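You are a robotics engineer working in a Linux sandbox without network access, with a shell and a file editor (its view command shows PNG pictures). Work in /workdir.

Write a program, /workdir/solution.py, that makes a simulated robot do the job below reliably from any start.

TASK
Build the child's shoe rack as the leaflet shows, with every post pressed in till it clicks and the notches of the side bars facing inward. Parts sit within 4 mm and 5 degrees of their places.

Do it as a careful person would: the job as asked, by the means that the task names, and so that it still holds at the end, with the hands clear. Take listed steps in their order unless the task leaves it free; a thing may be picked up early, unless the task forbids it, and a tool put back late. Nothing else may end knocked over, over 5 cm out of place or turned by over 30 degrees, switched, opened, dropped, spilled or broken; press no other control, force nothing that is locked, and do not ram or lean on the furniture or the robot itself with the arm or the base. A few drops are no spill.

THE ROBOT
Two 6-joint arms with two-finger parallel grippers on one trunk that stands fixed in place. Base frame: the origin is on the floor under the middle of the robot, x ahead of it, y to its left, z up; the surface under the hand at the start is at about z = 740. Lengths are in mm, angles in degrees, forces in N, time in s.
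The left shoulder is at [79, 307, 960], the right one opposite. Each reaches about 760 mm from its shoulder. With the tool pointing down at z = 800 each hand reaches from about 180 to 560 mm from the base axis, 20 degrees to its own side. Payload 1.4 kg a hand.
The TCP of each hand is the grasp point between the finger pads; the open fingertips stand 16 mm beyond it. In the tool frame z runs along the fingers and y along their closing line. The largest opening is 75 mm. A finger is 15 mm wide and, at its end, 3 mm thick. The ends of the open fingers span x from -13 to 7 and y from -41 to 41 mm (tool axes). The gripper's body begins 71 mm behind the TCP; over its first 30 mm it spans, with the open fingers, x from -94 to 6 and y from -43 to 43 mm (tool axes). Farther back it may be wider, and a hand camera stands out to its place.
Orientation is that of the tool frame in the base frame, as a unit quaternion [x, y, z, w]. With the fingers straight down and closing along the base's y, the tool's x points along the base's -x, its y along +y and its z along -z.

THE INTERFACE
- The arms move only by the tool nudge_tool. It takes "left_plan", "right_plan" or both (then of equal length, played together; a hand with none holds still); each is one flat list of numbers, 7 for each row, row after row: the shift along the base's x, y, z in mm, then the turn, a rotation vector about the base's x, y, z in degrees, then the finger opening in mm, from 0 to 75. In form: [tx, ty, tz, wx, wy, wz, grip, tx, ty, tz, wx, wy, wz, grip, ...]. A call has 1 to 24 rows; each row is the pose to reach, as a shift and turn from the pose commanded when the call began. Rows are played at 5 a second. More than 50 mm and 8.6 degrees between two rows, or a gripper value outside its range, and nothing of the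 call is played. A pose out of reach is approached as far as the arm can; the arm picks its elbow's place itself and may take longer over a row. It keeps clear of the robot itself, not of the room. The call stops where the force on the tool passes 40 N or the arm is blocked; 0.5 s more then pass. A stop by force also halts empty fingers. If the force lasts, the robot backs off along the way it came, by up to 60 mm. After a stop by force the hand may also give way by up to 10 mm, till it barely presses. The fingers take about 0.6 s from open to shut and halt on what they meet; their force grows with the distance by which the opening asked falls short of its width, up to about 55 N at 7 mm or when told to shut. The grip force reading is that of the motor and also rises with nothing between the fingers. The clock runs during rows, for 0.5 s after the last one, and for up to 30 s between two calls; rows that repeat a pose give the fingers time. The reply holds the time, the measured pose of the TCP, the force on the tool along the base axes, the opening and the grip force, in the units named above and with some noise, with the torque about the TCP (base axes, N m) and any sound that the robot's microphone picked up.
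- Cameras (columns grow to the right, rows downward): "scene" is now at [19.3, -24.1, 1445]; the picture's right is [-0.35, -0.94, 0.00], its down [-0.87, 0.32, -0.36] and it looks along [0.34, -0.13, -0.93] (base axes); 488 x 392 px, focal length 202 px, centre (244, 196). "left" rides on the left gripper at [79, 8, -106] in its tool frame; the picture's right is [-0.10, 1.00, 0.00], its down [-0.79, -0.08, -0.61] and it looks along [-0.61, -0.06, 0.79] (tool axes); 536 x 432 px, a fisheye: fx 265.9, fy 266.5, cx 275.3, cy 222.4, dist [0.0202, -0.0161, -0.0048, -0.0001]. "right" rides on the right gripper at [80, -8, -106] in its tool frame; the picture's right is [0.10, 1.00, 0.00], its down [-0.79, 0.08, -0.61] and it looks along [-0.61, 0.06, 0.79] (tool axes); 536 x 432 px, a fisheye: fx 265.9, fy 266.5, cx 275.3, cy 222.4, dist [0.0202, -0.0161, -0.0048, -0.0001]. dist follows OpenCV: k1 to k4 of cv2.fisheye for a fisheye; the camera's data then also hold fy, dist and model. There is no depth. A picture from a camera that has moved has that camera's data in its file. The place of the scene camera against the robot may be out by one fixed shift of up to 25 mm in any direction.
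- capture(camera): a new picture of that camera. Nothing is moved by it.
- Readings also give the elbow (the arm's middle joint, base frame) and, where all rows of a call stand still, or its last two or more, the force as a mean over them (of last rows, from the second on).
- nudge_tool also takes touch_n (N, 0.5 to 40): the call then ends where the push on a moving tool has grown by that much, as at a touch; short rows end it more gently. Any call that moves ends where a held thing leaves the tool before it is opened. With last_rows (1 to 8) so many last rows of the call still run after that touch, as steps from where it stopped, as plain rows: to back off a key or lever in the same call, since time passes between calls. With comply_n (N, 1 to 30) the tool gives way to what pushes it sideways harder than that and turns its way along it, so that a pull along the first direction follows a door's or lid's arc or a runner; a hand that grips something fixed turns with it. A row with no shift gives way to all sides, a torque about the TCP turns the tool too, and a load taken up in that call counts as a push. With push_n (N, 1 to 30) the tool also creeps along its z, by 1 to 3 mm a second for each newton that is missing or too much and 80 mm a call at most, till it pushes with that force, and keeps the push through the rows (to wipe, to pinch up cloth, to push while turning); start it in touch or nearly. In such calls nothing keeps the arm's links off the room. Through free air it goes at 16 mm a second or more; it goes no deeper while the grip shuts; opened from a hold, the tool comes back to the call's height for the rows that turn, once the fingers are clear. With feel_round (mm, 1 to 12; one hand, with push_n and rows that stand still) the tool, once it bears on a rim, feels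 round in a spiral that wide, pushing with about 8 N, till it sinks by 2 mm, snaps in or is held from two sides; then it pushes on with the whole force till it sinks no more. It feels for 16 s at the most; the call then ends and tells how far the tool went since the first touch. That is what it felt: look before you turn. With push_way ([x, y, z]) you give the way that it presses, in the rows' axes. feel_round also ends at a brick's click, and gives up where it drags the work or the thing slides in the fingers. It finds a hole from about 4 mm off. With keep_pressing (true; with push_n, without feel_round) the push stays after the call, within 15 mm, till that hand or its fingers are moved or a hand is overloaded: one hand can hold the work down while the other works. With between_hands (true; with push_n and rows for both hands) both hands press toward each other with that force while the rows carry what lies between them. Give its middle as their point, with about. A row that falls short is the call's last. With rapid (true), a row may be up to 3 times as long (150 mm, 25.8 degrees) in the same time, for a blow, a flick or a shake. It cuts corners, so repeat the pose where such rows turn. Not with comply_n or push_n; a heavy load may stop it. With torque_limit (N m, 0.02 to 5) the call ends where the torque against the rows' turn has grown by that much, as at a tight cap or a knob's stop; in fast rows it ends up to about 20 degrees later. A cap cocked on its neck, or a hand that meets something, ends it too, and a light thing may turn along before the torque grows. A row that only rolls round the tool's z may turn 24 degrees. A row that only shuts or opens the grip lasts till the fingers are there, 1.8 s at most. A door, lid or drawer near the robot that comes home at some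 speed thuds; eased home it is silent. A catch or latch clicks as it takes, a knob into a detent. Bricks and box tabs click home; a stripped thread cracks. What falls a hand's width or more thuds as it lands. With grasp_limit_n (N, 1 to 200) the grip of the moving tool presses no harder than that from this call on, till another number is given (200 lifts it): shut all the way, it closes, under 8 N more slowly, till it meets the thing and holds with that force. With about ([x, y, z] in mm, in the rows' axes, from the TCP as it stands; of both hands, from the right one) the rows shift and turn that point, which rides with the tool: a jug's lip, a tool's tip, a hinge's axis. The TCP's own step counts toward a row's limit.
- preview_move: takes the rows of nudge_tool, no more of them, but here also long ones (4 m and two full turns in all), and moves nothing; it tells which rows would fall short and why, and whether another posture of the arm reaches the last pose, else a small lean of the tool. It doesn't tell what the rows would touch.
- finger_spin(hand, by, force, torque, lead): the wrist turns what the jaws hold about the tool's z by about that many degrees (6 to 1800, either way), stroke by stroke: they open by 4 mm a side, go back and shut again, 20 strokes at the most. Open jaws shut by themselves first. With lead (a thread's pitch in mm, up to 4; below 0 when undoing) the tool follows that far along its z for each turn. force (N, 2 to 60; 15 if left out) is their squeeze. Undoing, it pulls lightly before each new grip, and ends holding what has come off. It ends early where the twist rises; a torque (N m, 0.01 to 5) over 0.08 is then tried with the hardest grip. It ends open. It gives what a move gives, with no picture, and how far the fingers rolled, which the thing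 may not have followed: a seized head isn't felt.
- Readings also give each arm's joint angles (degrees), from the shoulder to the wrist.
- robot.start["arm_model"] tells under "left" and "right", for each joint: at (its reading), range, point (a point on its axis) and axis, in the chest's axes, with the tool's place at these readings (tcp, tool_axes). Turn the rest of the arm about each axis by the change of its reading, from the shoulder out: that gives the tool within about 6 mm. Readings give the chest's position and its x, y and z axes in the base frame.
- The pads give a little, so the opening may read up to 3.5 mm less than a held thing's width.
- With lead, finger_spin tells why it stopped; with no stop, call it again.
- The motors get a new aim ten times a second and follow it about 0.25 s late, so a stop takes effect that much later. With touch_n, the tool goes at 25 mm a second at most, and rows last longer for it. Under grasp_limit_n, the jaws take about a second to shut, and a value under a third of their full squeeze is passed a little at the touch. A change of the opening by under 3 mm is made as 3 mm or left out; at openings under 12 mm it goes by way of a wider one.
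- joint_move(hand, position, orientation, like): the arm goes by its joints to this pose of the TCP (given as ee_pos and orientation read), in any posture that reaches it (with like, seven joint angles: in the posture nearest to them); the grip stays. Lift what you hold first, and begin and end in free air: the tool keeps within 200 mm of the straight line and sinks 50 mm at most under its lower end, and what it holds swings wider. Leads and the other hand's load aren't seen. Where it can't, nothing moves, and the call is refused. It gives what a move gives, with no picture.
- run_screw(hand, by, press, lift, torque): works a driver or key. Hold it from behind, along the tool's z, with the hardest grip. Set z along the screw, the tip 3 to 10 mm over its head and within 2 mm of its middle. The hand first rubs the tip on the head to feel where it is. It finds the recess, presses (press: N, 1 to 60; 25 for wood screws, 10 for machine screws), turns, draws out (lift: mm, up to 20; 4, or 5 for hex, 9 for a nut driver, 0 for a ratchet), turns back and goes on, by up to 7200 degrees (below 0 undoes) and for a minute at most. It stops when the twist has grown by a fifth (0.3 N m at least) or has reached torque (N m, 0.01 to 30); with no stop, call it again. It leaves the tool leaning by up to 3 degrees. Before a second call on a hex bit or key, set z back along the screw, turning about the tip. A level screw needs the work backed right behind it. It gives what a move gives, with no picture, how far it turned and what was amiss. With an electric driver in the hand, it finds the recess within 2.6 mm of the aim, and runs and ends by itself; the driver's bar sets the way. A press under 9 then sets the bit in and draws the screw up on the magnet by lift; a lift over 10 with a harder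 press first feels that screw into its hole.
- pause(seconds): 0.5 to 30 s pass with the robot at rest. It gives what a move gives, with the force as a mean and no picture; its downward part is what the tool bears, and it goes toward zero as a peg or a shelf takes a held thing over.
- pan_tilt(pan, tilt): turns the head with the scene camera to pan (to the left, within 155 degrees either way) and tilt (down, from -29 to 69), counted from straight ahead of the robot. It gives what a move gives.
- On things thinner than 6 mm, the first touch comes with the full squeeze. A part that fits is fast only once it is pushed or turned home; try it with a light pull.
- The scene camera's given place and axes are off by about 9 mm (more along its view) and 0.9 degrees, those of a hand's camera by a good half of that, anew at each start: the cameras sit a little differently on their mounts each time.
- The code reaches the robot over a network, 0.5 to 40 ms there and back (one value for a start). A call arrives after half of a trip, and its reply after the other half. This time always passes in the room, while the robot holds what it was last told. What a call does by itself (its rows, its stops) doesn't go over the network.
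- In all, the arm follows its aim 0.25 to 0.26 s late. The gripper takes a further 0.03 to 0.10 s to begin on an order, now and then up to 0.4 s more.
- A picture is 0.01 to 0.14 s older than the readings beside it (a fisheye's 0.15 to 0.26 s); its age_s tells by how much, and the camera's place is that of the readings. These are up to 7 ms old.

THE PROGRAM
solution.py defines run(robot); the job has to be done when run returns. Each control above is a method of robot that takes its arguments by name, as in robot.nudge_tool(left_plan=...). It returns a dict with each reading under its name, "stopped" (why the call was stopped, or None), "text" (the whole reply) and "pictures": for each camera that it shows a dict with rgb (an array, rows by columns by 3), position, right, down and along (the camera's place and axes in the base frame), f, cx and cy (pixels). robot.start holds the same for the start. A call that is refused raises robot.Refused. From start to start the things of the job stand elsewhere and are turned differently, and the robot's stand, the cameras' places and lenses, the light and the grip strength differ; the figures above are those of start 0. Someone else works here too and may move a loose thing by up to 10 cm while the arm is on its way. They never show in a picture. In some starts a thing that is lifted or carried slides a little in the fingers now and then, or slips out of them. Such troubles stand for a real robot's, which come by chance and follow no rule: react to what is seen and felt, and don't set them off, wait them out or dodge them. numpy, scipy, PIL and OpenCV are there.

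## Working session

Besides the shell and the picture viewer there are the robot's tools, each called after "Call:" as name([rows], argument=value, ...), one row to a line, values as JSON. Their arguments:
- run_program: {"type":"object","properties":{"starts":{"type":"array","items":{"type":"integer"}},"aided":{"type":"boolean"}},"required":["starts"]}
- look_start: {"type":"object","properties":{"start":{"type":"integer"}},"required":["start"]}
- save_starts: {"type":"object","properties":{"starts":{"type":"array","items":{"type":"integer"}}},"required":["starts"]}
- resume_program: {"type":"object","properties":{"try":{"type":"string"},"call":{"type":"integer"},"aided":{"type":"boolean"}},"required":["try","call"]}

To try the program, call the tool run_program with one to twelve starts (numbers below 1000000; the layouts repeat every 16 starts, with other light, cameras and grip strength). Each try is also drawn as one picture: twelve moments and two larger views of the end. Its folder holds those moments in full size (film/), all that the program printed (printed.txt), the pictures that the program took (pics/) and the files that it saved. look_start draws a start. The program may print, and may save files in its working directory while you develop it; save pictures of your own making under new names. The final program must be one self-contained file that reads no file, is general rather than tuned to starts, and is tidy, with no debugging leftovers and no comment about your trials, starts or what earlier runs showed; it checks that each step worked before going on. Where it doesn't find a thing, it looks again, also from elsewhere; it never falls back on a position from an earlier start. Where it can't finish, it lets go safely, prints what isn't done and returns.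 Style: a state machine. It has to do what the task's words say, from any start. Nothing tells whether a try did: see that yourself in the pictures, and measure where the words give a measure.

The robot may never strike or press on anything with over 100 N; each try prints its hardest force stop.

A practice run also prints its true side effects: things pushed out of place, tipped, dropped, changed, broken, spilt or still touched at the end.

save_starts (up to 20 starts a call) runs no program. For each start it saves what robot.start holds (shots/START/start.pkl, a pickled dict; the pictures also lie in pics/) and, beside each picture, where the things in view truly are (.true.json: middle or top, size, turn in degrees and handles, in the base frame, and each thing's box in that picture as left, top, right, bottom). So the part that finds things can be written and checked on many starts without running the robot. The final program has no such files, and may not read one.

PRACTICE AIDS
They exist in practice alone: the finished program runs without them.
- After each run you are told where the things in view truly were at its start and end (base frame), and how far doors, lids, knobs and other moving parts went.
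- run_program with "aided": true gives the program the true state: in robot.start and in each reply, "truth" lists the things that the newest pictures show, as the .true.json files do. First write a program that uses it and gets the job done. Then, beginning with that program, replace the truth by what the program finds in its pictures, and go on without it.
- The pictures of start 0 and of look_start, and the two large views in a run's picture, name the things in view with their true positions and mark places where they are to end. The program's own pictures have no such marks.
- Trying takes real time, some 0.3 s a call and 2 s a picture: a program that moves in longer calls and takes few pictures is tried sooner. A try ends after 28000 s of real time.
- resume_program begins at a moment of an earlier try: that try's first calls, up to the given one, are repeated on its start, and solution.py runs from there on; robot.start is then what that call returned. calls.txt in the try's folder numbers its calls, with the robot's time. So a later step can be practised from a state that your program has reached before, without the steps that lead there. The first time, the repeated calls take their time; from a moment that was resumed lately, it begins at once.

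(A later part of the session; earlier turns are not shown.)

```bash
cd /workdir; cat src/b_shapes.py
```

```text
# ---------------------------------------------------------------- shapes

RING = np.array([[np.cos(a), np.sin(a), 0] for a in np.arange(24) * np.pi / 12])


def spaced(a, b, step):
    """Points spread evenly between a and b, the ends left out."""
    a, b = np.asarray(a, float), np.asarray(b, float)
    n = max(1, int(norm(b - a) / step))
    return a + (np.arange(n)[:, None] + 0.5) / n * (b - a)


def cast_balls(balls, eye, rays):
    """How far each ray goes till it meets each ball (x, y, z, r)."""
    offset = balls[:, :3] - eye
    along = rays @ offset.T
    square = along ** 2 - np.sum(offset ** 2, 1) + balls[:, 3] ** 2
    depth = np.sqrt(np.maximum(square, 0))
    return np.where((square > 0) & (along + depth > 0), along - depth, np.inf)


class Shape:
    """Boxes (x0, x1, y0, y1, z0, z1), tubes (x, y, z0, z1, r), domes (x, y, z, r, height), dark holes (x, y, z, r)."""

    def __init__(self, boxes=(), tubes=(), domes=(), holes=(), step=5.0):
        self.boxes = np.array(boxes, float).reshape(-1, 3, 2)
        self.tubes = np.array(tubes, float).reshape(-1, 5)
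        self.domes = np.array(domes, float).reshape(-1, 5)
        self.holes = np.array(holes, float).reshape(-1, 4)
        self.step = step
        lines = []
        for box, axis, i, j in itertools.product(self.boxes, range(3), range(2), range(2)):
            ends = box.T.copy()
            ends[:, axis - 1], ends[:, axis - 2] = box[axis - 1, i], box[axis - 2, j]
            lines.append((spaced(*ends, step), np.eye(3)[axis]))
        for x, y, z0, z1, r in self.tubes:
            lines += [(RING * r + [x, y, z], np.cross(UP, RING)) for z in (z0, z1)]
        self.lines = lines
        self.points = np.vstack([p for p, _ in lines] + [[[x, y, z + h]] for x, y, z, _, h in self.domes])
        self.low, self.high = self.points.min(0), self.points.max(0)
        self.ball = np.r_[self.low + self.high, norm(self.high - self.low)] / 2

    def outline(self, eye, focal):
        """Points of the silhouette seen from the eye, with the direction that leads out of it."""
        lines = list(self.lines)
        for x, y, z0, z1, r in self.tubes:
            toward = np.r_[eye[:2] - [x, y], 0]
            spread = np.arccos(min(r / (norm(toward) + 1e-9), 1))
            for side in (-spread, spread):
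                foot = r * unit(turned(UP, side, toward)) + [x, y, 0]
                lines.append((spaced(foot + z0 * UP, foot + z1 * UP, 3), UP))
        for x, y, z, r, height in self.domes:
            size = np.array([r, r, height])
            toward = (eye - [x, y, z]) / size
            ring = apply(aligned(UP, unit(toward)), RING)
            rim = toward / (toward @ toward) + np.sqrt(max(1 - 1 / (toward @ toward), 0)) * ring
            lines.append((rim * size + [x, y, z], np.cross(toward, ring) * size))
        points = np.vstack([p for p, _ in lines])
        rays = points - eye
        out = unit(np.cross(np.vstack([np.broadcast_to(d, p.shape) for p, d in lines]), rays))
        a, b = (self.cast(eye, unit(rays + k * out)) for k in (-0.05, 0.05))
        edge = (np.isinf(a) ^ np.isinf(b)) & (np.abs(np.minimum(a, b) - norm(rays)) < 5)
        points, rays, out = points[edge], rays[edge], np.where(np.isinf(a)[:, None], -out, out)[edge]
        pixel = out * norm(rays)[:, None] / focal
        clear = np.isinf(self.cast(eye, unit(rays + 2.5 * pixel))) & np.isfinite(self.cast(eye, unit(rays - 2 * pixel)))
        return points[clear], out[clear]

    def cast(self, eye, rays):
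        """How far each ray goes till it meets the shape; inf if it never does."""
        rays = np.where(np.abs(rays) < 1e-9, 1e-9, rays)
        ends = (self.boxes - eye[:, None]) / rays[:, None, :, None]
        enter, leave = np.minimum(ends[..., 0], ends[..., 1]).max(2), np.maximum(ends[..., 0], ends[..., 1]).min(2)
        hits = [np.where((enter < leave) & (enter > 0), enter, np.inf)]
        offset = eye[:2] - self.tubes[:, :2]
        a, b = np.sum(rays[:, :2] ** 2, 1)[:, None], rays[:, :2] @ offset.T
        root = np.sqrt(np.maximum(b * b - a * (np.sum(offset ** 2, 1) - self.tubes[:, 4] ** 2), 0))
        z0, z1 = ((self.tubes[:, i] - eye[2]) / rays[:, 2:] for i in (2, 3))
        enter, leave = np.maximum((-b - root) / a, np.minimum(z0, z1)), np.minimum((root - b) / a, np.maximum(z0, z1))
        hits.append(np.where((enter < leave) & (enter > 0), enter, np.inf))
        for x, y, z, r, height in self.domes:
            squash = np.array([1, 1, r / height])
            ball = np.array([[x, y, z * squash[2], r]])
            hits.append(cast_balls(ball, eye * squash, unit(rays * squash)) / norm(rays * squash)[:, None])
        return np.hstack(hits).min(1)

    def shows_hole(self, eye, rays):
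        found = np.zeros(len(rays), bool)
        for x, y, z, r in self.holes:
            found |= norm(eye[:2] + rays[:, :2] * (z - eye[2]) / (rays[:, 2:] + 1e-9) - [x, y]) < r
        return found

    def distance(self, points):
        beyond = np.abs(points[:, None] - self.boxes.mean(2)) - (self.boxes[..., 1] - self.boxes[..., 0]) / 2
        tubes = self.tubes.copy()
        tubes[:, 3] = self.high[2]
        around = np.stack([norm(points[:, None, :2] - tubes[:, :2]) - tubes[:, 4],
                           np.maximum(tubes[:, 2] - points[:, 2:], points[:, 2:] - tubes[:, 3])], -1)
        return np.hstack([norm(np.maximum(d, 0)) + np.minimum(d.max(2), 0) for d in (beyond, around)]).min(1)


class Rod(Shape):
    """A glossy rod along z, of which a band of the given half width stands out in a picture."""

    def __init__(self, radius, length, band):
        super().__init__(tubes=[(0, 0, -length / 2, length / 2, radius)])
        self.radius, self.half, self.band = radius, length / 2, band

    def outline(self, eye, focal):
        toward = unit(eye * [1, 1, 0])
        side = np.cross(UP, toward)
        axis = spaced((3 - self.half) * UP, (self.half - 3) * UP, self.half / 24)
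        points, out = [axis + self.band * side, axis - self.band * side], [0 * axis + side, 0 * axis - side]
        for end in (-UP, UP):
            across = np.linspace(-0.6, 0.6, 6)[:, None] * self.band / self.radius
            facing = across * side + np.sqrt(1 - across ** 2) * toward
            points.append(self.radius * facing + self.half * end)
            square = unit(np.cross(np.cross(UP, facing), points[-1] - eye))
            out.append(square * np.sign(square @ end)[:, None])
        return np.vstack(points), np.vstack(out)


# ---------------------------------------------------------------- the parts, as the leaflet's kit has them

SOCKET_X, SOCKET_Y, NOTCH_PITCH = 155.8, 72.5, 40.5
SOCKETS = [(x, y) for x in (-SOCKET_X, SOCKET_X) for y in (-SOCKET_Y, SOCKET_Y)]
POST_MIDDLE, STOREY, BAR_FOOT, RAIL_MIDDLE = 67.0, 122.0, 108.0, 133.0
BLOCK_HOLES = [(x, y) for x in (-25, 25) for y in (-75, -25, 25, 75)]


class Kind:
    """A kind of thing: its shape and colour, its long axis, and the ways in which it can lie on the table."""

    def __init__(self, name, shape, colour, axis, rests, width=0.0, weight=0.0):
        self.name, self.shape, self.colour, self.rests = name, shape, colour, rests
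        self.width, self.weight = width, weight
        self.axis = np.eye(3)["xyz".index(axis)]
        self.round = isinstance(shape, Rod)
        size = shape.high - shape.low
        self.length, self.breadth = size @ self.axis, np.median(size)
        self.ends = shape.ball[:3] + np.outer([-0.5, 0.5], self.axis * (self.length - self.breadth))
        self.balls = np.array([np.r_[p, self.breadth / 2] for p in np.linspace(*self.ends, int(self.length / 16))])


def bar_shape(capped):
    """A side bar along y; its notches open upward and toward +x."""
    cuts = [-61] + [y + d for y in (-NOTCH_PITCH, 0, NOTCH_PITCH) for d in (-7.25, 7.25)] + [61]
    boxes = [(-9.2, 9.2, -61, 61, 8.4, 19), (-9.2, -6, -61, 61, 19, 33.7)]
    boxes += [(-6, 9.2, y0, y1, 19, 33.7) for y0, y1 in zip(cuts[::2], cuts[1::2])]
    ends = (-SOCKET_Y, SOCKET_Y)
    if capped:
        return Shape(boxes, [(0, y, 0, 31.5, 12.5) for y in ends], [(0, y, 30, 12.9, 8.4) for y in ends], step=3)
    return Shape(boxes, [(0, y, 0, 40, 12.5) for y in ends], holes=[(0, y, 40, 11) for y in ends], step=3)


def shelf_shape():
    boxes = [(x - 9, x + 9, -62.5, 62.5, 4.5, 19.5) for x in (-SOCKET_X, SOCKET_X)]
    boxes += [(-150, 150, y - 11.5, y + 11.5, 11.5, 17.5) for y in np.arange(-1.5, 2) * 32.1]
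    return Shape(boxes, [(x, y, 7, 26, 12.5) for x, y in SOCKETS], holes=[(x, y, 26, 11) for x, y in SOCKETS], step=7)


def bar_rests(height):
    lying = [at(0, 0, 12.5) @ turn("z", -90) @ turn("y", roll) @ at(0, 0, -height / 2) for roll in (90, -90)]
    return [turn("z", -90)] + lying


SHELF = Kind("shelf", shelf_shape(), "teal", "x", [np.eye(4)])
BLOCK = Kind("post block", Shape([(-45, 45, -97, 97, 29, 30)], step=6), "wood", "y", [turn("z", -90)])
POST = Kind("post", Rod(8, 118, 7.55), "black", "z", [at(0, 0, 8) @ turn("y", 90)], 16, 0.25)
RAIL = Kind("rail", Rod(6, 320, 4.2), "silver", "z", [at(0, 0, 14) @ turn("y", 90)], 12, 0.6)
MIDDLE_BAR = Kind("middle bar", bar_shape(False), "teal", "y", bar_rests(40), 18.4, 0.4)
TOP_BAR = Kind("top bar", bar_shape(True), "orange", "y", bar_rests(38), 18.4, 0.4)
BARS = (MIDDLE_BAR, TOP_BAR)
KIT = [SHELF, BLOCK] + [POST] * 8 + [MIDDLE_BAR] * 2 + [TOP_BAR] * 2 + [RAIL] * 6


# ---------------------------------------------------------------- the robot's own shape

MOUNTS = {"left": pose(expm(np.radians([-28.44, -31.35, 91.78])), [78.85, 7.82, -105.57]),
          "right": pose(expm(np.radians([-30.6, -27.74, 81.11])), [79.26, -7.82, -106.42])}
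FINGER = np.array([  # z, thickness, bevel of the inner face, x of the back edge
    [-71, 10, 3, -50], [-45, 22, 2.9, -50], [-42, 20.24, 2.78, -47.77], [-32, 16.14, 2.15, -40.6],
    [-20, 11.09, 1.43, -32.88], [-9, 6.84, 0.8, -26.06], [-2, 5.71, 0.31, -21.54], [6, 4.24, 0.05, -15.89],
    [13, 3.13, 0.11, -9.23], [16, 2.79, 0, -6.4]])
FINGER_FRONT = 5.7
WIDE = 75.0


def finger_at(z):
    return [np.interp(z, FINGER[:, 0], FINGER[:, i]) for i in (1, 2, 3)]


def finger_edges():
    """The three edges of each wide open finger that its camera sees."""
    z = np.r_[15.5, 15, 14, np.arange(13, -42, -1.5)]
    thickness, bevel, back = finger_at(z)
    front = FINGER_FRONT + 0 * z
    return np.array([np.c_[x, side * (WIDE / 2 + y), z] for side in (-1, 1)
                     for x, y in ((front, thickness), (front, bevel), (back, 0 * z))])


@functools.lru_cache(maxsize=None)
def hand_balls(opening):
    """Balls (x, y, z, r) in tool axes that fill the hand, and the room that each is to be given."""
    balls = []
    for side, z in itertools.product((-1, 1), (14.4, 7, -2, -11, -21, -33, -46, -61)):
        thickness, _, back = finger_at(z)
        r = thickness / 2 + 0.2
        balls += [(x, side * (opening + thickness) / 2, z, r, max(0, -z / 12))
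                  for x in np.linspace(back + r, FINGER_FRONT - r, 3)]
    balls += [(x, y, -86, 17, 8) for x in (-79, -56, -32, -9) for y in (-28, 0, 28)]
    balls += [(-44, 0, z, 36, 12) for z in (-125, -160, -195)]
    balls += [(15, 0, -112, 12, 8), (40, 0, -120, 12, 8), (65, 0, -126, 12, 8), (86, 0, -115, 21, 8)]
    return np.array(balls)[:, :4], np.array(balls)[:, 4]


def moved_balls(T, balls):
    centres = apply(T, balls[:, :3])
    return np.concatenate([centres, np.broadcast_to(balls[:, 3:], centres.shape[:-1] + (1,))], -1)


LINK_BALLS = 13


def arm_balls(kin, q, opening):
    """The balls of the hand and then, from the wrist to the foot, those of the links; with their room."""
    points, _ = kin.joint_lines(q)
    shoulder, elbow, wrist, yaw = (points[..., i, :] for i in (1, 2, 3, 4))
    centres = [yaw] + [wrist + k * (elbow - wrist) for k in (0, 0.2, 0.4, 0.6, 0.8)]
    centres += [elbow + k * (shoulder - elbow) for k in (0, 0.2, 0.4, 0.6, 0.8, 1)] + [shoulder - 40 * UP]
    radii = np.array([42, 42, 40, 45, 50, 55, 55, 45, 42, 42, 42, 50, 50.0])
    links = np.concatenate([np.stack(centres, -2), np.broadcast_to(radii[:, None], q.shape[:-1] + (LINK_BALLS, 1))], -1)
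    balls, room = hand_balls(round(opening))
    return np.concatenate([moved_balls(kin.forward(q), balls), links], -2), np.r_[room, [15] * LINK_BALLS]
```

```bash
cd /workdir; cat src/c_belief.py
```

```text
# ---------------------------------------------------------------- what is believed about the arms and the things

def spread(shift, degrees):
    """Covariance of a twist from its standard deviations along and about the three axes."""
    return np.diag(np.r_[np.broadcast_to(shift, 3), np.broadcast_to(degrees, 3) * DEG] ** 2)


def carried(covariance, frame, T):
    """The covariance of a twist in the axes of the frame, as that of pose T in its own axes."""
    A = adjoint(inv(T) @ frame)
    return A @ covariance @ A.T


def local(A, B):
    """The twist, in the axes of A, that leads to B."""
    return between(np.eye(4), inv(A) @ B)


class Thing:
    """One thing of the kit. Its pose is None while it is not found, and counts from the tool while it is held."""

    def __init__(self, kind, slot):
        self.kind, self.slot = kind, slot
        self.pose = self.hand = self.base = None
        self.built = False
        self.side = 0.0
        self.seen = self.misses = 0


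class Belief:
    """A Kalman filter over the errors of both arms' joints, the cameras' mounts and the poses of the things.

    A joint truly stands at its reading plus an offset, its play, its sag under the arm's weight and a slow drift.
    """

    PLAY = np.array([0.22, 0.16, 0.1, 0.08, 0.12, 0.1]) * DEG
    SAG = np.array([0, 0.1, 0.1, 0.5, 0.5, 0]) * DEG
    USUAL_TORQUE = np.array([0, 7, 5.5, 0.5, 0, 0])
    DRIFT = np.array([0.12, 0.12, 0.15, 0.15, 0.15, 0.15]) * DEG

    def __init__(self, start):
        self.kin = {hand: Kinematics(start, hand) for hand in HANDS}
        self.joints = {"left": slice(0, 24), "right": slice(24, 48)}
        self.lenses = {"left": slice(48, 54), "right": slice(54, 60), "scene": slice(60, 66)}
        self.things = [Thing(kind, slice(66 + 6 * i, 72 + 6 * i)) for i, kind in enumerate(KIT)]
        self.shelf, self.block = self.things[:2]
        self.size = self.things[-1].slot.stop
        self.P = np.zeros((self.size, self.size))
        self.errors = {hand: np.r_[np.zeros(6), self.PLAY, self.SAG, np.zeros(6)] for hand in HANDS}
        self.mounts = dict(MOUNTS, scene=np.eye(4))
        self.q, self.lean, self.opening = {}, {}, {}
        for hand in HANDS:
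            deviations = np.r_[np.full(6, 1.8 * DEG), np.full(6, 0.06 * DEG), 0.7 * self.SAG, self.DRIFT]
            self.P[self.joints[hand], self.joints[hand]] = np.diag(deviations ** 2)
            self.P[self.lenses[hand], self.lenses[hand]] = spread([2.5, 2.5, 7], 0.35)
        self.P[self.lenses["scene"], self.lenses["scene"]] = spread(16, 0.7)

    def of(self, *kinds):
        return [t for t in self.things if t.kind in kinds]

    def known(self):
        return [t for t in self.things if t.pose is not None]

    def held(self, hand):
        return next((t for t in self.things if t.hand == hand), None)

    def group(self, thing):
        """The thing and all that stands in it."""
        return [thing] + [t for t in self.known() if t.base is thing]

    # The arms.

    def moved(self, hand, q, lean, opening):
        """Takes new joint readings, and the side (-1 to 1) toward which each joint was last driven."""
        if hand in self.q:
            keep = np.exp(-norm(q - self.q[hand]) / (60 * DEG))
            drift = np.arange(self.size)[self.joints[hand]][18:]
            self.errors[hand][18:] *= keep
            self.P[drift] *= keep
            self.P[:, drift] *= keep
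            self.P[drift, drift] += (1 - keep ** 2) * self.DRIFT ** 2 + (0.04 * DEG * (lean - self.lean[hand])) ** 2
        self.q[hand], self.lean[hand], self.opening[hand] = q, lean, opening

    def error_terms(self, hand, q, lean):
        sag = self.kin[hand].weight_torque(q) - self.USUAL_TORQUE
        return np.hstack([np.eye(6), np.diag(-lean), np.diag(sag), np.eye(6)])

    def joint_error(self, hand, q, lean):
        return self.error_terms(hand, q, lean) @ self.errors[hand]

    def angles(self, hand):
        return self.q[hand] + self.joint_error(hand, self.q[hand], self.lean[hand])

    def tool(self, hand):
        return self.kin[hand].forward(self.angles(hand))

    def arm(self, hand):
        return arm_balls(self.kin[hand], self.angles(hand), self.opening[hand])[0]

    # Poses, and how they move (as twists in the base frame) with the filter's state.

    def camera(self, name):
        return self.tool(name) @ self.mounts[name] if name in HANDS else self.mounts[name]

    def where(self, thing):
        return self.tool(thing.hand) @ thing.pose if thing.hand else thing.pose

    def hand_moves(self, hand):
        moves = np.zeros((6, self.size))
        if hand in HANDS:
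            terms = self.error_terms(hand, self.q[hand], self.lean[hand])
            moves[:, self.joints[hand]] = self.kin[hand].jacobian(self.angles(hand), np.zeros(3)) @ terms
        return moves

    def camera_moves(self, name):
        moves = self.hand_moves(name)
        moves[:, self.lenses[name]] = adjoint(self.camera(name))
        return moves

    def thing_moves(self, thing):
        moves = self.hand_moves(thing.hand)
        moves[:, thing.slot] = adjoint(self.where(thing))
        return moves

    def doubt(self, thing, moves):
        """Covariance of the thing's pose, in its own axes, against something that moves as given."""
        A = adjoint(inv(self.where(thing))) @ (self.thing_moves(thing) - moves)
        return A @ self.P @ A.T

    # Measurements.

    def observe(self, residual, information, slope):
        """Weighs in a cost r' H r / 2 + slope' r; residual() gives the twist r and its derivative by the state."""
        total = np.zeros(self.size)
        for _ in range(3):
            r, A = residual()
            PA = self.P @ A.T
            gain = PA @ np.linalg.inv(np.eye(6) + information @ A @ PA)
            step = -gain @ (information @ (r - A @ total) + slope) - total
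            total += step
            for hand in HANDS:
                self.errors[hand] += step[self.joints[hand]]
            for name, slot in self.lenses.items():
                self.mounts[name] = self.mounts[name] @ twist(step[slot])
            for thing in self.known():
                thing.pose = thing.pose @ twist(step[thing.slot])
            if np.abs(A @ step)[:3].max() < 1.5 and np.abs(A @ step)[3:].max() < 0.5 * DEG:
                break
        self.P -= gain @ information @ PA.T
        self.P = (self.P + self.P.T) / 2

    def observe_thing(self, name, thing, fit):
        def residual():
            T = self.where(thing)
            moves = self.thing_moves(thing) - self.camera_moves(name)
            return local(self.camera(name) @ fit.pose, T), adjoint(inv(T)) @ moves
        self.observe(residual, fit.information, fit.slope)

    def observe_mount(self, hand, mount, information, slope):
        self.observe(lambda: (local(mount, self.mounts[hand]), np.eye(self.size)[self.lenses[hand]]), information, slope)

    # Things that are moved.

    def derive(self, thing, A, noise):
        """From now on the thing's error is A times the state, plus noise."""
        rows = A @ self.P
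        self.P[thing.slot], self.P[:, thing.slot] = rows, rows.T
        self.P[thing.slot, thing.slot] = rows @ A.T + noise

    def put(self, thing, T, noise, base=None):
        """Sets a thing down at T, by itself or fixed to a base."""
        thing.pose, thing.hand, thing.base, thing.misses = T, None, base, 0
        moves = self.thing_moves(base) if base else np.zeros((6, self.size))
        self.derive(thing, adjoint(inv(T)) @ moves, noise)

    def loosen(self, thing, frame, covariance):
        """The thing, with all that stands in it, may have moved by a twist in the axes of the frame."""
        A = np.zeros((self.size, 6))
        for member in self.group(thing):
            A[member.slot] = adjoint(inv(self.where(member)) @ frame)
        self.P += A @ covariance @ A.T

    def hand_to(self, thing, hand):
        """The thing stays where it is, and rides with the hand (or, for None, with nothing) from now on."""
        T = self.where(thing)
        self.derive(thing, adjoint(inv(T)) @ (self.thing_moves(thing) - self.hand_moves(hand)), 0)
        thing.pose, thing.hand, thing.base = inv(self.tool(hand)) @ T if hand else T, hand, None

    def clamp(self, thing):
        """The jaws have centred the held thing and laid it against their faces."""
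        R, y = thing.pose[:3, :3], np.array([0, 1.0, 0])
        if thing.kind.round:
            T = aligned(R[:, 2], unit(R[:, 2] * [1, 0, 1])) @ thing.pose
        else:
            face = R[:, 0] if abs(R[1, 0]) > abs(R[1, 2]) else R[:, 2]
            T = aligned(face, np.sign(face[1]) * y) @ thing.pose
        thing.pose = shifted(T, -y * apply(T, thing.kind.shape.ball[:3])[1])
        A = adjoint(thing.pose)
        free = np.linalg.solve(A, np.diag([1, 0, 1, 0, 1, 0]) @ A)
        noise = carried(spread([1, 0.25, 1], [0.3, 1.5, 0.3]), np.eye(4), thing.pose)
        self.derive(thing, free @ np.eye(self.size)[thing.slot], noise)

    def turn_round(self, thing):
        """A bar's notches are on its other side."""
        thing.pose = thing.pose @ turn("z", 180)
        self.derive(thing, adjoint(turn("z", 180)) @ np.eye(self.size)[thing.slot], 0)

    def lose(self, thing):
        thing.pose = thing.hand = thing.base = None
        thing.built, thing.side, thing.misses = False, 0.0, 0
```

```bash
cd /workdir; cat src/d_sight.py
```

```text
# ---------------------------------------------------------------- pictures

def stand_out(rgb, colour):
    """A number for each pixel that is high on things of the colour and low round them."""
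    r, g, b = rgb[..., 0], rgb[..., 1], rgb[..., 2]
    if colour == "teal":
        return 3 * (g - r) / (g + r + 30)
    if colour == "orange":
        return 3 * (r - g) / (g + r + 30)
    if colour == "wood":
        return 0.7 * np.log(np.maximum(r - b, 0) + 30) + 0.3 * np.log(g + 20)
    if colour == "silver":
        return np.log(np.minimum(r, 0.5 * (r + b)) + 20)
    return -1.4 * np.log(np.maximum(np.maximum(r, g), b) + 20)


def sample(image, uv):
    flat = uv.astype(np.float32).reshape(len(uv), -1, 2)
    values = cv2.remap(image, flat[..., 0], flat[..., 1], cv2.INTER_LINEAR, borderMode=cv2.BORDER_REPLICATE)
    return values.reshape(uv.shape[:-1] + image.shape[2:])


class View:
    """One picture with its lens. Points are given in the camera's axes."""

    def __init__(self, name, picture):
        self.name, self.rgb = name, picture["rgb"].astype(np.float32)
        self.focal = np.array([picture["f"], picture.get("fy", picture["f"])])
        self.centre = np.array([picture["cx"], picture["cy"]]) - 0.5
        self.bend = np.r_[picture["dist"][::-1], 1] if picture.get("model") == "fisheye" else None
        axes = np.array([picture["right"], picture["down"], picture["along"]]).T
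        self.given = pose(Rotation.from_matrix(axes).as_matrix(), picture["position"])
        self.open = np.zeros(self.rgb.shape[:2], np.uint8)
        self.open[5:-5, 5:-5] = 1
        self.signals = {}

    def pixels(self, P):
        if self.bend is None:
            return P[..., :2] / np.maximum(P[..., 2:], 1e-3) * self.focal + self.centre
        radius = norm(P[..., :2]) + 1e-9
        angle = np.arctan2(radius, P[..., 2])
        bent = angle * np.polyval(self.bend, np.minimum(angle ** 2, 1.6))
        return P[..., :2] * (bent / radius)[..., None] * self.focal + self.centre

    def cover(self, mask, points, grow):
        """Clears the mask where the hull of the points is seen."""
        hull = cv2.convexHull(np.clip(self.pixels(points), -2000, 2000).astype(np.int32))
        cv2.fillConvexPoly(mask, hull, 0)
        cv2.polylines(mask, [hull], True, 0, 2 * grow)

    def cover_hand(self, mount, opening):
        """Leaves out the rim of the fisheye and what the camera's own gripper hides."""
        rows, columns = np.indices(self.open.shape)
        self.open[(np.hypot(columns - self.centre[0], rows - self.centre[1]) > 262) | (rows > self.centre[1] + 72)] = 0
        for side, (a, b) in itertools.product((-1, 1), zip(FINGER, FINGER[1:])):
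            corners = [(x, side * (opening / 2 + y), z) for z, thickness, _, back in (a, b)
                       for x in (back, FINGER_FRONT) for y in (0, thickness)]
            self.cover(self.open, apply(inv(mount), corners), 5)

    def shows(self, P, mask=None):
        mask = self.open if mask is None else mask
        uv = np.clip(self.pixels(P) + 0.5, 0, np.array(mask.shape[::-1]) - 1).astype(int)
        return mask[uv[..., 1], uv[..., 0]] > 0

    def signal(self, colour):
        if colour not in self.signals:
            self.signals[colour] = cv2.GaussianBlur(stand_out(self.rgb, colour), (0, 0), 1.0)
        return self.signals[colour]

    def linearise(self, X, points, out):
        """For outline points of a thing at X: pixels, outward normals, and how the pixels move with its twist."""
        P, R = apply(X, points), X[:3, :3]
        uv = self.pixels(P)
        shift = np.stack([(self.pixels(P + 0.01 * axis) - uv) / 0.01 for axis in R.T], -1)
        moves = np.concatenate([shift, np.cross(points[:, None], shift)], -1)
        along = (shift @ np.cross(out, points - inv(X)[:3, 3])[..., None])[..., 0]
        normal = unit(along[:, ::-1] * [1, -1])
        normal *= np.sign(np.sum(normal * (shift @ out[..., None])[..., 0], 1))[:, None]
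        return uv, normal, moves

    def edges(self, uv, normal, colour, reach):
        """How far out along each normal the colour ends, and whether it does so within reach."""
        def profile(offsets):
            line = uv[:, None] + offsets[..., None] * normal[:, None]
            return sum(sample(self.rgb, line + k * normal[:, None, ::-1] * [1, -1]) for k in (-1, 0, 1)) / 3
        steps = np.arange(-reach.max() - 3, reach.max() + 3, 0.5)
        fall = -2 * gaussian_filter1d(stand_out(profile(steps[None]), colour), 1.6, axis=1, order=1)
        peak = (fall >= maximum_filter(fall, (1, 3))) & (np.abs(steps) <= reach[:, None]) & (fall > 0.08)
        best = np.argmax(peak * (np.minimum(fall, 0.25) * np.exp(-0.5 * (steps / reach[:, None]) ** 2) + 0.2 * fall), 1)
        offset = steps[best]
        near = profile(offset[:, None] + np.arange(-2, 2.1, 0.5))
        step = near[:, :1] - near[:, -1:]
        inside = np.sum((near - near[:, -1:]) * step, 2) / (np.sum(step ** 2, 2) + 1e-3)
        return offset + np.clip(np.clip(inside, -0.2, 1.2).sum(1) / 2 - 2.25, -1, 1), peak.any(1)


class Fit:
    """A thing's pose in a camera's axes, what the picture tells about it, and the share of its outline that was met."""

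    def __init__(self, X, information, slope, share, count):
        self.pose, self.information, self.slope, self.share, self.count = X, information, slope, share, count


class Sight:
    """Lays the outlines of the things over the edges in a picture, and finds things that are not known."""

    def __init__(self, belief):
        self.belief = belief
        self.random = np.random.default_rng(0)

    def view(self, name, picture):
        view = View(name, picture)
        if name in HANDS:
            view.cover_hand(self.belief.mounts[name], self.belief.opening[name])
        else:
            self.belief.mounts[name] = view.given
        return view

    def surroundings(self, view, thing):
        """The other things and the arms that may stand in the way, in the camera's axes."""
        back = inv(self.belief.camera(view.name))
        things = [(t.kind, back @ self.belief.where(t)) for t in self.belief.known() if t is not thing]
        arms = np.vstack([self.belief.arm(hand) for hand in HANDS if hand != view.name])
        return things, moved_balls(back, arms) + [0, 0, 0, 3]

    @staticmethod
    def unhidden(points, beside, colour, things, arms):
        """Which points are in plain view, with nothing of like colour behind the points beside them."""
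        rays, far = unit(np.vstack([points, beside])), np.tile(norm(points), 2)
        outer = np.arange(len(rays)) >= len(points)
        depth = cast_balls(arms, np.zeros(3), rays).min(1)
        bad = (depth < far) | (outer & np.isfinite(depth) & (colour == "black"))
        for kind, X in things:
            eye, turned_rays = inv(X)[:3, 3], rays @ X[:3, :3]
            near = np.flatnonzero(np.isfinite(cast_balls(kind.shape.ball[None] + [0, 0, 0, 4], eye, turned_rays)))
            if len(near):
                depth = kind.shape.cast(eye, turned_rays[near])
                alike = np.isfinite(depth) & (kind.colour == colour)
                if colour == "black":
                    alike |= kind.shape.shows_hole(eye, turned_rays[near])
                bad[near] |= (depth < far[near] - 0.5) | (outer[near] & alike)
        return ~bad.reshape(2, -1).any(0)

    def outline(self, view, kind, X, surroundings):
        points, out = kind.shape.outline(inv(X)[:3, 3], view.focal[0])
        P = apply(X, points)
        pixel = out @ X[:3, :3].T * norm(P)[:, None] / view.focal[0]
        keep = np.flatnonzero(view.shows(P))
        keep = keep[self.unhidden((P - pixel)[keep], (P + 3 * pixel)[keep], kind.colour, *surroundings)]
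        return points[keep], out[keep]

    def search(self, view, kind, X, doubt, points, out):
        """Tries poses within the doubt for the best contrast across the outline."""
        every = max(1, len(points) // 100)
        uv, normal, moves = view.linearise(X, points[::every], out[::every])
        root = np.linalg.cholesky(doubt)
        _, sizes, ways = np.linalg.svd((normal[:, None] @ moves)[:, 0] @ root / np.sqrt(len(uv)), full_matrices=False)
        if sizes[0] < 1.2:
            return X
        signal, best = view.signal(kind.colour), np.zeros(6)
        for width in (2.8 * (sizes > 0.8), np.minimum(1, 2.5 / sizes) * (sizes > 0.8)):
            count = int(np.clip(np.prod(np.maximum(1, width * sizes)), 40, 12000))
            tries = best + width * np.vstack([np.zeros(6), self.random.uniform(-1, 1, (count, 6))])
            there = uv + (tries @ ways @ root.T @ moves.reshape(-1, 6).T).reshape(len(tries), -1, 2)
            contrast = np.clip(sample(signal, there - 2.5 * normal) - sample(signal, there + 2.5 * normal), -0.1, 0.5)
            best = tries[np.argmax(contrast.mean(1) - 0.002 * np.sum(tries ** 2, 1))]
        return X @ twist(root @ ways.T @ best)

    def fit(self, view, kind, start, doubt, surroundings):
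        """The pose near start at which the outline meets the picture's edges; None if too little of it is in view."""
        doubt = doubt + spread(0.05, 0.02)
        points, out = self.outline(view, kind, start, surroundings)
        if len(points) < 12:
            return None
        X = self.search(view, kind, start, doubt, points, out)
        soft = kind.colour == "silver"
        prior = np.zeros((7, 7))
        prior[:6, :6], prior[6, 6] = np.linalg.inv(doubt), 0.3 if soft else 3
        H = None
        for _ in range(3):
            points, out = self.outline(view, kind, X, surroundings)
            if len(points) < 12:
                return None
            uv, normal, moves = view.linearise(X, points, out)
            J = np.c_[(normal[:, None] @ moves)[:, 0], np.ones(len(uv))]
            unsure = np.linalg.inv(prior + (J.T @ J / len(J) if H is None else H / 20))
            reach = np.clip(1.5 + soft + 1.5 * np.sqrt(np.sum(J @ unsure * J, 1)), 2, 18)
            offset, found = view.edges(uv, normal, kind.colour, reach)
            x, away = np.zeros(7), np.r_[local(start, X), 0]
            for scale in (2, 1, 0.5, 0, 0):
                residual = offset - J @ x
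                weight = found * 4 * min(1, 80 / len(J)) / (1 + (residual / (0.7 + soft + scale * reach / 3)) ** 2) ** 2
                H = J.T @ (weight[:, None] * J)
                x = np.linalg.solve(H + prior, J.T @ (weight * offset) - prior @ away)
            X = X @ twist(x[:6])
        residual = offset - J @ x
        information = H[:6, :6] - np.outer(H[6, :6], H[6, :6]) / (H[6, 6] + prior[6, 6])
        floor = spread([0.9, 0.9, 0.3], 0.15) if soft else spread(0.15, 0.3 / kind.length / DEG)
        blunt = np.linalg.inv(np.eye(6) + information @ floor)
        share = np.mean(found & (np.abs(residual) < 1.2 + soft))
        return Fit(X, blunt @ information, -blunt @ J[:, :6].T @ (weight * residual), share, len(J))

    def follow(self, view, thing):
        """Refines a known thing's pose, and counts whether it was seen or missed."""
        belief = self.belief
        X = inv(belief.camera(view.name)) @ belief.where(thing)
        doubt = belief.doubt(thing, belief.camera_moves(view.name))
        fit = self.fit(view, thing.kind, X, doubt, self.surroundings(view, thing))
        if fit and fit.share > 0.5:
            belief.observe_thing(view.name, thing, fit)
            thing.seen, thing.misses = thing.seen + 1, 0
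            if thing.kind in BARS and not thing.built and abs(thing.side) < 2:
                self.tell_side(view, thing, fit.pose)
        elif fit and fit.count > 25 and fit.share < 0.35:
            thing.misses += 1
        return fit

    def follow_all(self, view, things):
        """Follows the things, the largest in the picture first, since they steady the camera's pose for the rest."""
        back = inv(self.belief.camera(view.name))

        def prominence(thing):
            balls = moved_balls(back @ self.belief.where(thing), thing.kind.balls)
            return np.sum(view.shows(balls[:, :3]) * np.sqrt(balls[:, 3]) / norm(balls[:, :3])) * (1 - 0.7 * thing.kind.round)
        return {thing: self.follow(view, thing) for thing in sorted(things, key=prominence, reverse=True)}

    def tell_side(self, view, bar, X):
        """Weighs on which side a bar's notches are, by which way round its faces explain the shading better."""
        grid = np.stack(np.meshgrid(np.arange(-8, 8.1, 1), np.arange(-52, 52.1, 1.3), [32.5]), -1).reshape(-1, 3)
        P = apply(X, grid)
        P = P[view.shows(P)]
        P = P[self.unhidden(P, P, None, *self.surroundings(view, bar))]
        if len(P) < 500:
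            return
        shade, left_over = np.log(sample(view.rgb, view.pixels(P)[None])[0].max(1) + 20), []
        for T in (X, X @ turn("z", 180)):
            eye, rays = inv(T)[:3, 3], unit(P) @ T[:3, :3]
            hit = eye + rays * np.minimum(bar.kind.shape.cast(eye, rays), 1e4)[:, None]
            face = np.select([norm(hit) > 200, hit[:, 2] > 33.6, np.abs(hit[:, 0]) > 9.1, np.abs(hit[:, 2] - 19) < 0.1,
                              np.abs(hit[:, 0] + 6) < 0.1], range(5), 5)
            means = np.bincount(face, shade) / np.maximum(np.bincount(face), 1)
            left_over.append(np.mean((shade - means[face]) ** 2))
        bar.side += np.log(left_over[1] / left_over[0]) * len(P) / len(grid)
        if bar.side < 0:
            bar.side = -bar.side
            self.belief.turn_round(bar)

    def from_above(self, view, height, xs, ys):
        """Pixels of a level grid over the table, and its points in the camera's axes."""
        grid = np.stack(np.meshgrid(xs, ys, [TABLE + height], indexing="ij"), -1)[:, :, 0]
        P = apply(inv(self.belief.camera(view.name)), grid)
        return view.pixels(P), P

    def bare(self, view, thing=None):
        """Mask of the pixels that no known thing and no arm accounts for."""
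        mask, (things, arms) = view.open.copy(), self.surroundings(view, thing)
        for kind, X in things:
            points = apply(X, kind.shape.points)
            if view.shows(points).any():
                view.cover(mask, points, 2)
        for x, y, z, r in arms[arms[:, 2] > arms[:, 3]]:
            view.cover(mask, apply(aligned(UP, unit([x, y, z])), RING * r) + [x, y, z], 1)
        return mask

    def candidates(self, view, kind, far_edge, thing=None):
        """Places and headings on the table at which a blob of the kind's colour and size lies, the clearest first."""
        cell = 2.5 if kind.round else 4.0
        xs, ys = np.arange(100, far_edge, cell), np.arange(-700, 700, cell)
        uv, P = self.from_above(view, 12 if kind.round else 24, xs, ys)
        usable = view.shows(P, self.bare(view, thing)) & (norm(P) < (1100 if view.name == "scene" else 560))
        if usable.sum() < 500:
            return []
        values = sample(view.signal(kind.colour), uv)
        values = np.clip(values - np.median(values[usable]), -0.2, 0.8) * usable.astype(np.float32)
        offsets = np.arange(-int((kind.length + kind.breadth) / 2 / cell) - 5, 1) * cell
        offsets = np.stack(np.meshgrid(*[np.r_[offsets, -offsets[-2::-1]]] * 2, indexing="ij"), -1)
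        headings, responses = np.arange(0, 180, 2 if kind is RAIL else 5), []
        for angle in headings:
            beyond = (np.abs(offsets @ turn("z", angle)[:2, :2]) - [kind.length / 2, kind.breadth / 2]).max(2)
            inner, ring = (beyond < 0) * 1.0, (np.abs(beyond - 9) < 5) * 1.0
            responses.append(cv2.filter2D(values, -1, inner / inner.sum() - ring / ring.sum(), borderType=cv2.BORDER_CONSTANT))
        best, which = np.max(responses, 0), np.argmax(responses, 0)
        peaks = np.argwhere((best == maximum_filter(best, int(44 / cell))) & (best > 0.17))
        return [(xs[i], ys[j], headings[which[i, j]]) for i, j in sorted(peaks, key=lambda p: -best[tuple(p)])[:8]]

    def locate(self, view, thing, x, y, angle):
        """The best fit of the thing, lying in any of its ways, near a place on the table; with its pose."""
        belief, kind, fits = self.belief, thing.kind, []
        back, surroundings = inv(belief.camera(view.name)), self.surroundings(view, thing)
        for rest in kind.rests:
            frame = at(x, y, TABLE) @ turn("z", angle)
            A = adjoint(inv(frame @ rest)) @ belief.camera_moves(view.name)
            doubt = np.linalg.inv(np.linalg.inv(A @ belief.P @ A.T) + np.linalg.inv(spread(4, 1)))
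            doubt += carried(self.lying_doubt(kind, 9), frame, frame @ rest)
            fit = self.fit(view, kind, back @ frame @ rest, doubt, surroundings)
            if fit and fit.count > 30:
                fits.append((fit.share - 0.08 * (rest is not kind.rests[0]), fit, frame @ rest))
            if fits and fits[0][0] > 0.85:
                break
        return max(fits, key=lambda f: f[0], default=(0, None, None))

    @staticmethod
    def lying_doubt(kind, mm):
        height = 5 if kind.round else 0.2
        return spread([mm, mm, height], [0.1, 0.08 * height + 0.1, min(8, 0.8 * mm / kind.length / DEG)])

    def discover(self, view, kinds, far_edge):
        """Looks for the things of these kinds that have no pose."""
        belief = self.belief
        for kind in kinds:
            missing = [t for t in belief.of(kind) if t.pose is None]
            for place in self.candidates(view, kind, far_edge) if missing else []:
                thing = missing[0]
                score, fit, T = self.locate(view, thing, *place)
                if score < (0.45 if kind is BLOCK else 0.65) or self.taken(kind, belief.camera(view.name) @ fit.pose):
                    continue
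                belief.put(thing, T, carried(self.lying_doubt(kind, 40), at(*place[:2], TABLE) @ turn("z", place[2]), T))
                belief.observe_thing(view.name, thing, fit)
                if kind is BLOCK and not self.stock(view, thing):
                    continue
                self.follow_all(view, belief.group(thing))
                missing.pop(0)
                if not missing:
                    break

    def stock(self, view, block):
        """Stands the posts in the block; where the picture doesn't show them, it was no block."""
        belief, shares = self.belief, []
        for post, hole in zip(belief.of(POST), BLOCK_HOLES):
            belief.put(post, block.pose @ at(*hole, POST_MIDDLE), spread([0.4, 0.4, 0.3], 0.6), block)
        for post in belief.of(POST):
            X = inv(belief.camera(view.name)) @ post.pose
            fit = self.fit(view, POST, X, spread(1, 0.3), self.surroundings(view, post))
            shares.append(fit.share if fit else 0)
        if np.mean(shares) < 0.55:
            for thing in belief.group(block):
                belief.lose(thing)
        return block.pose is not None

    def taken(self, kind, T):
        """Whether a known thing already fills the place."""
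        points = apply(T, kind.balls[:, :3])
        return any(np.mean(t.kind.shape.distance(apply(inv(self.belief.where(t)), points)) < 4) > 0.15
                   for t in self.belief.known())

    def back_of_table(self, view):
        """Where the window begins, where the leaflet stands before it, and how far to the left the leaflet goes."""
        def step(profile, places):
            rise = gaussian_filter1d(profile, 2.0, order=1)
            return places[np.argmax(rise >= 0.6 * rise.max()) + 2]
        x, y = self.belief.shelf.pose[:2, 3]
        xs, ys = np.arange(x + 90, x + 340, 2.5), np.arange(y - 330, y + 600, 2.5)
        light = sample(view.signal("silver"), self.from_above(view, 0, xs, ys)[0])
        window = step(np.quantile(light[:, ys > y + 150], 0.4, axis=1), xs)
        leaflet = step(np.quantile(light[:, ys < y - 100], 0.3, axis=1), xs)
        strip = light[(xs > leaflet + 5) & (xs < leaflet + 35)][:, ys < y + 100]
        return window, leaflet, step(np.median(strip, 0)[::-1], ys[ys < y + 100][::-1])

    def find_fingers(self, hand, views):
        """Measures how the camera sits on its hand from the open fingers, which stay put in all its pictures."""
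        view, edges = views[0], finger_edges()
        images = [cv2.GaussianBlur(np.sqrt(v.rgb + 10), (0, 0), 0.8) for v in views]
        slopes = [(cv2.Sobel(image, -1, 1, 0) / 8, cv2.Sobel(image, -1, 0, 1) / 8) for image in images]

        def strength(uv, normal, used):
            return np.mean([np.minimum(norm(sample(dx, uv) * normal[..., :1] + sample(dy, uv) * normal[..., 1:]), 0.8)
                            for dx, dy in used], 0)
        points, tangents = edges.reshape(-1, 3), np.gradient(edges, axis=1).reshape(-1, 3)
        start = inv(MOUNTS[hand])
        out = unit(np.cross(tangents, points - MOUNTS[hand][:3, 3]))
        normal = view.linearise(start, points, out)[1]
        shifts = np.array(list(itertools.product(np.arange(-9, 9.1, 0.9), np.arange(-9, 9.1, 0.9), range(-20, 21, 2))))
        uv = view.pixels(apply(start, points[::3]) + shifts[:, None])
        X = shifted(start, shifts[np.minimum(strength(uv, normal[::3], slopes[:3]), 0.45).mean(1).argmax()])
        for reach in (3, 2.5, 2, 1.5, 1.5):
            uv, normal, moves = view.linearise(X, points, out)
            steps = np.arange(-reach, reach + 0.01, 0.125)
            profile = strength(uv[:, None] + steps[:, None] * normal[:, None], normal[:, None], slopes)
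            offset = steps[profile.argmax(1)]
            weight = (np.abs(offset) < reach) * (profile.max(1) > 0.2) / (1 + (3 * offset / reach) ** 2)
            J = (normal[:, None] @ moves)[:, 0] @ adjoint(inv(X))
            H, prior = J.T @ (weight[:, None] * J), np.linalg.inv(spread(10, 0.35))
            x = np.linalg.solve(H + prior, J.T @ (weight * offset) + prior @ local(inv(start), inv(X)))
            X = twist(x) @ X
        if weight.mean() > 0.3:
            blunt = np.linalg.inv(np.eye(6) + H @ spread([0.2, 0.2, 0.5], 0.1))
            self.belief.observe_mount(hand, inv(X), blunt @ H, blunt @ J.T @ (weight * (offset - J @ x)))
        return weight.mean() > 0.3
```

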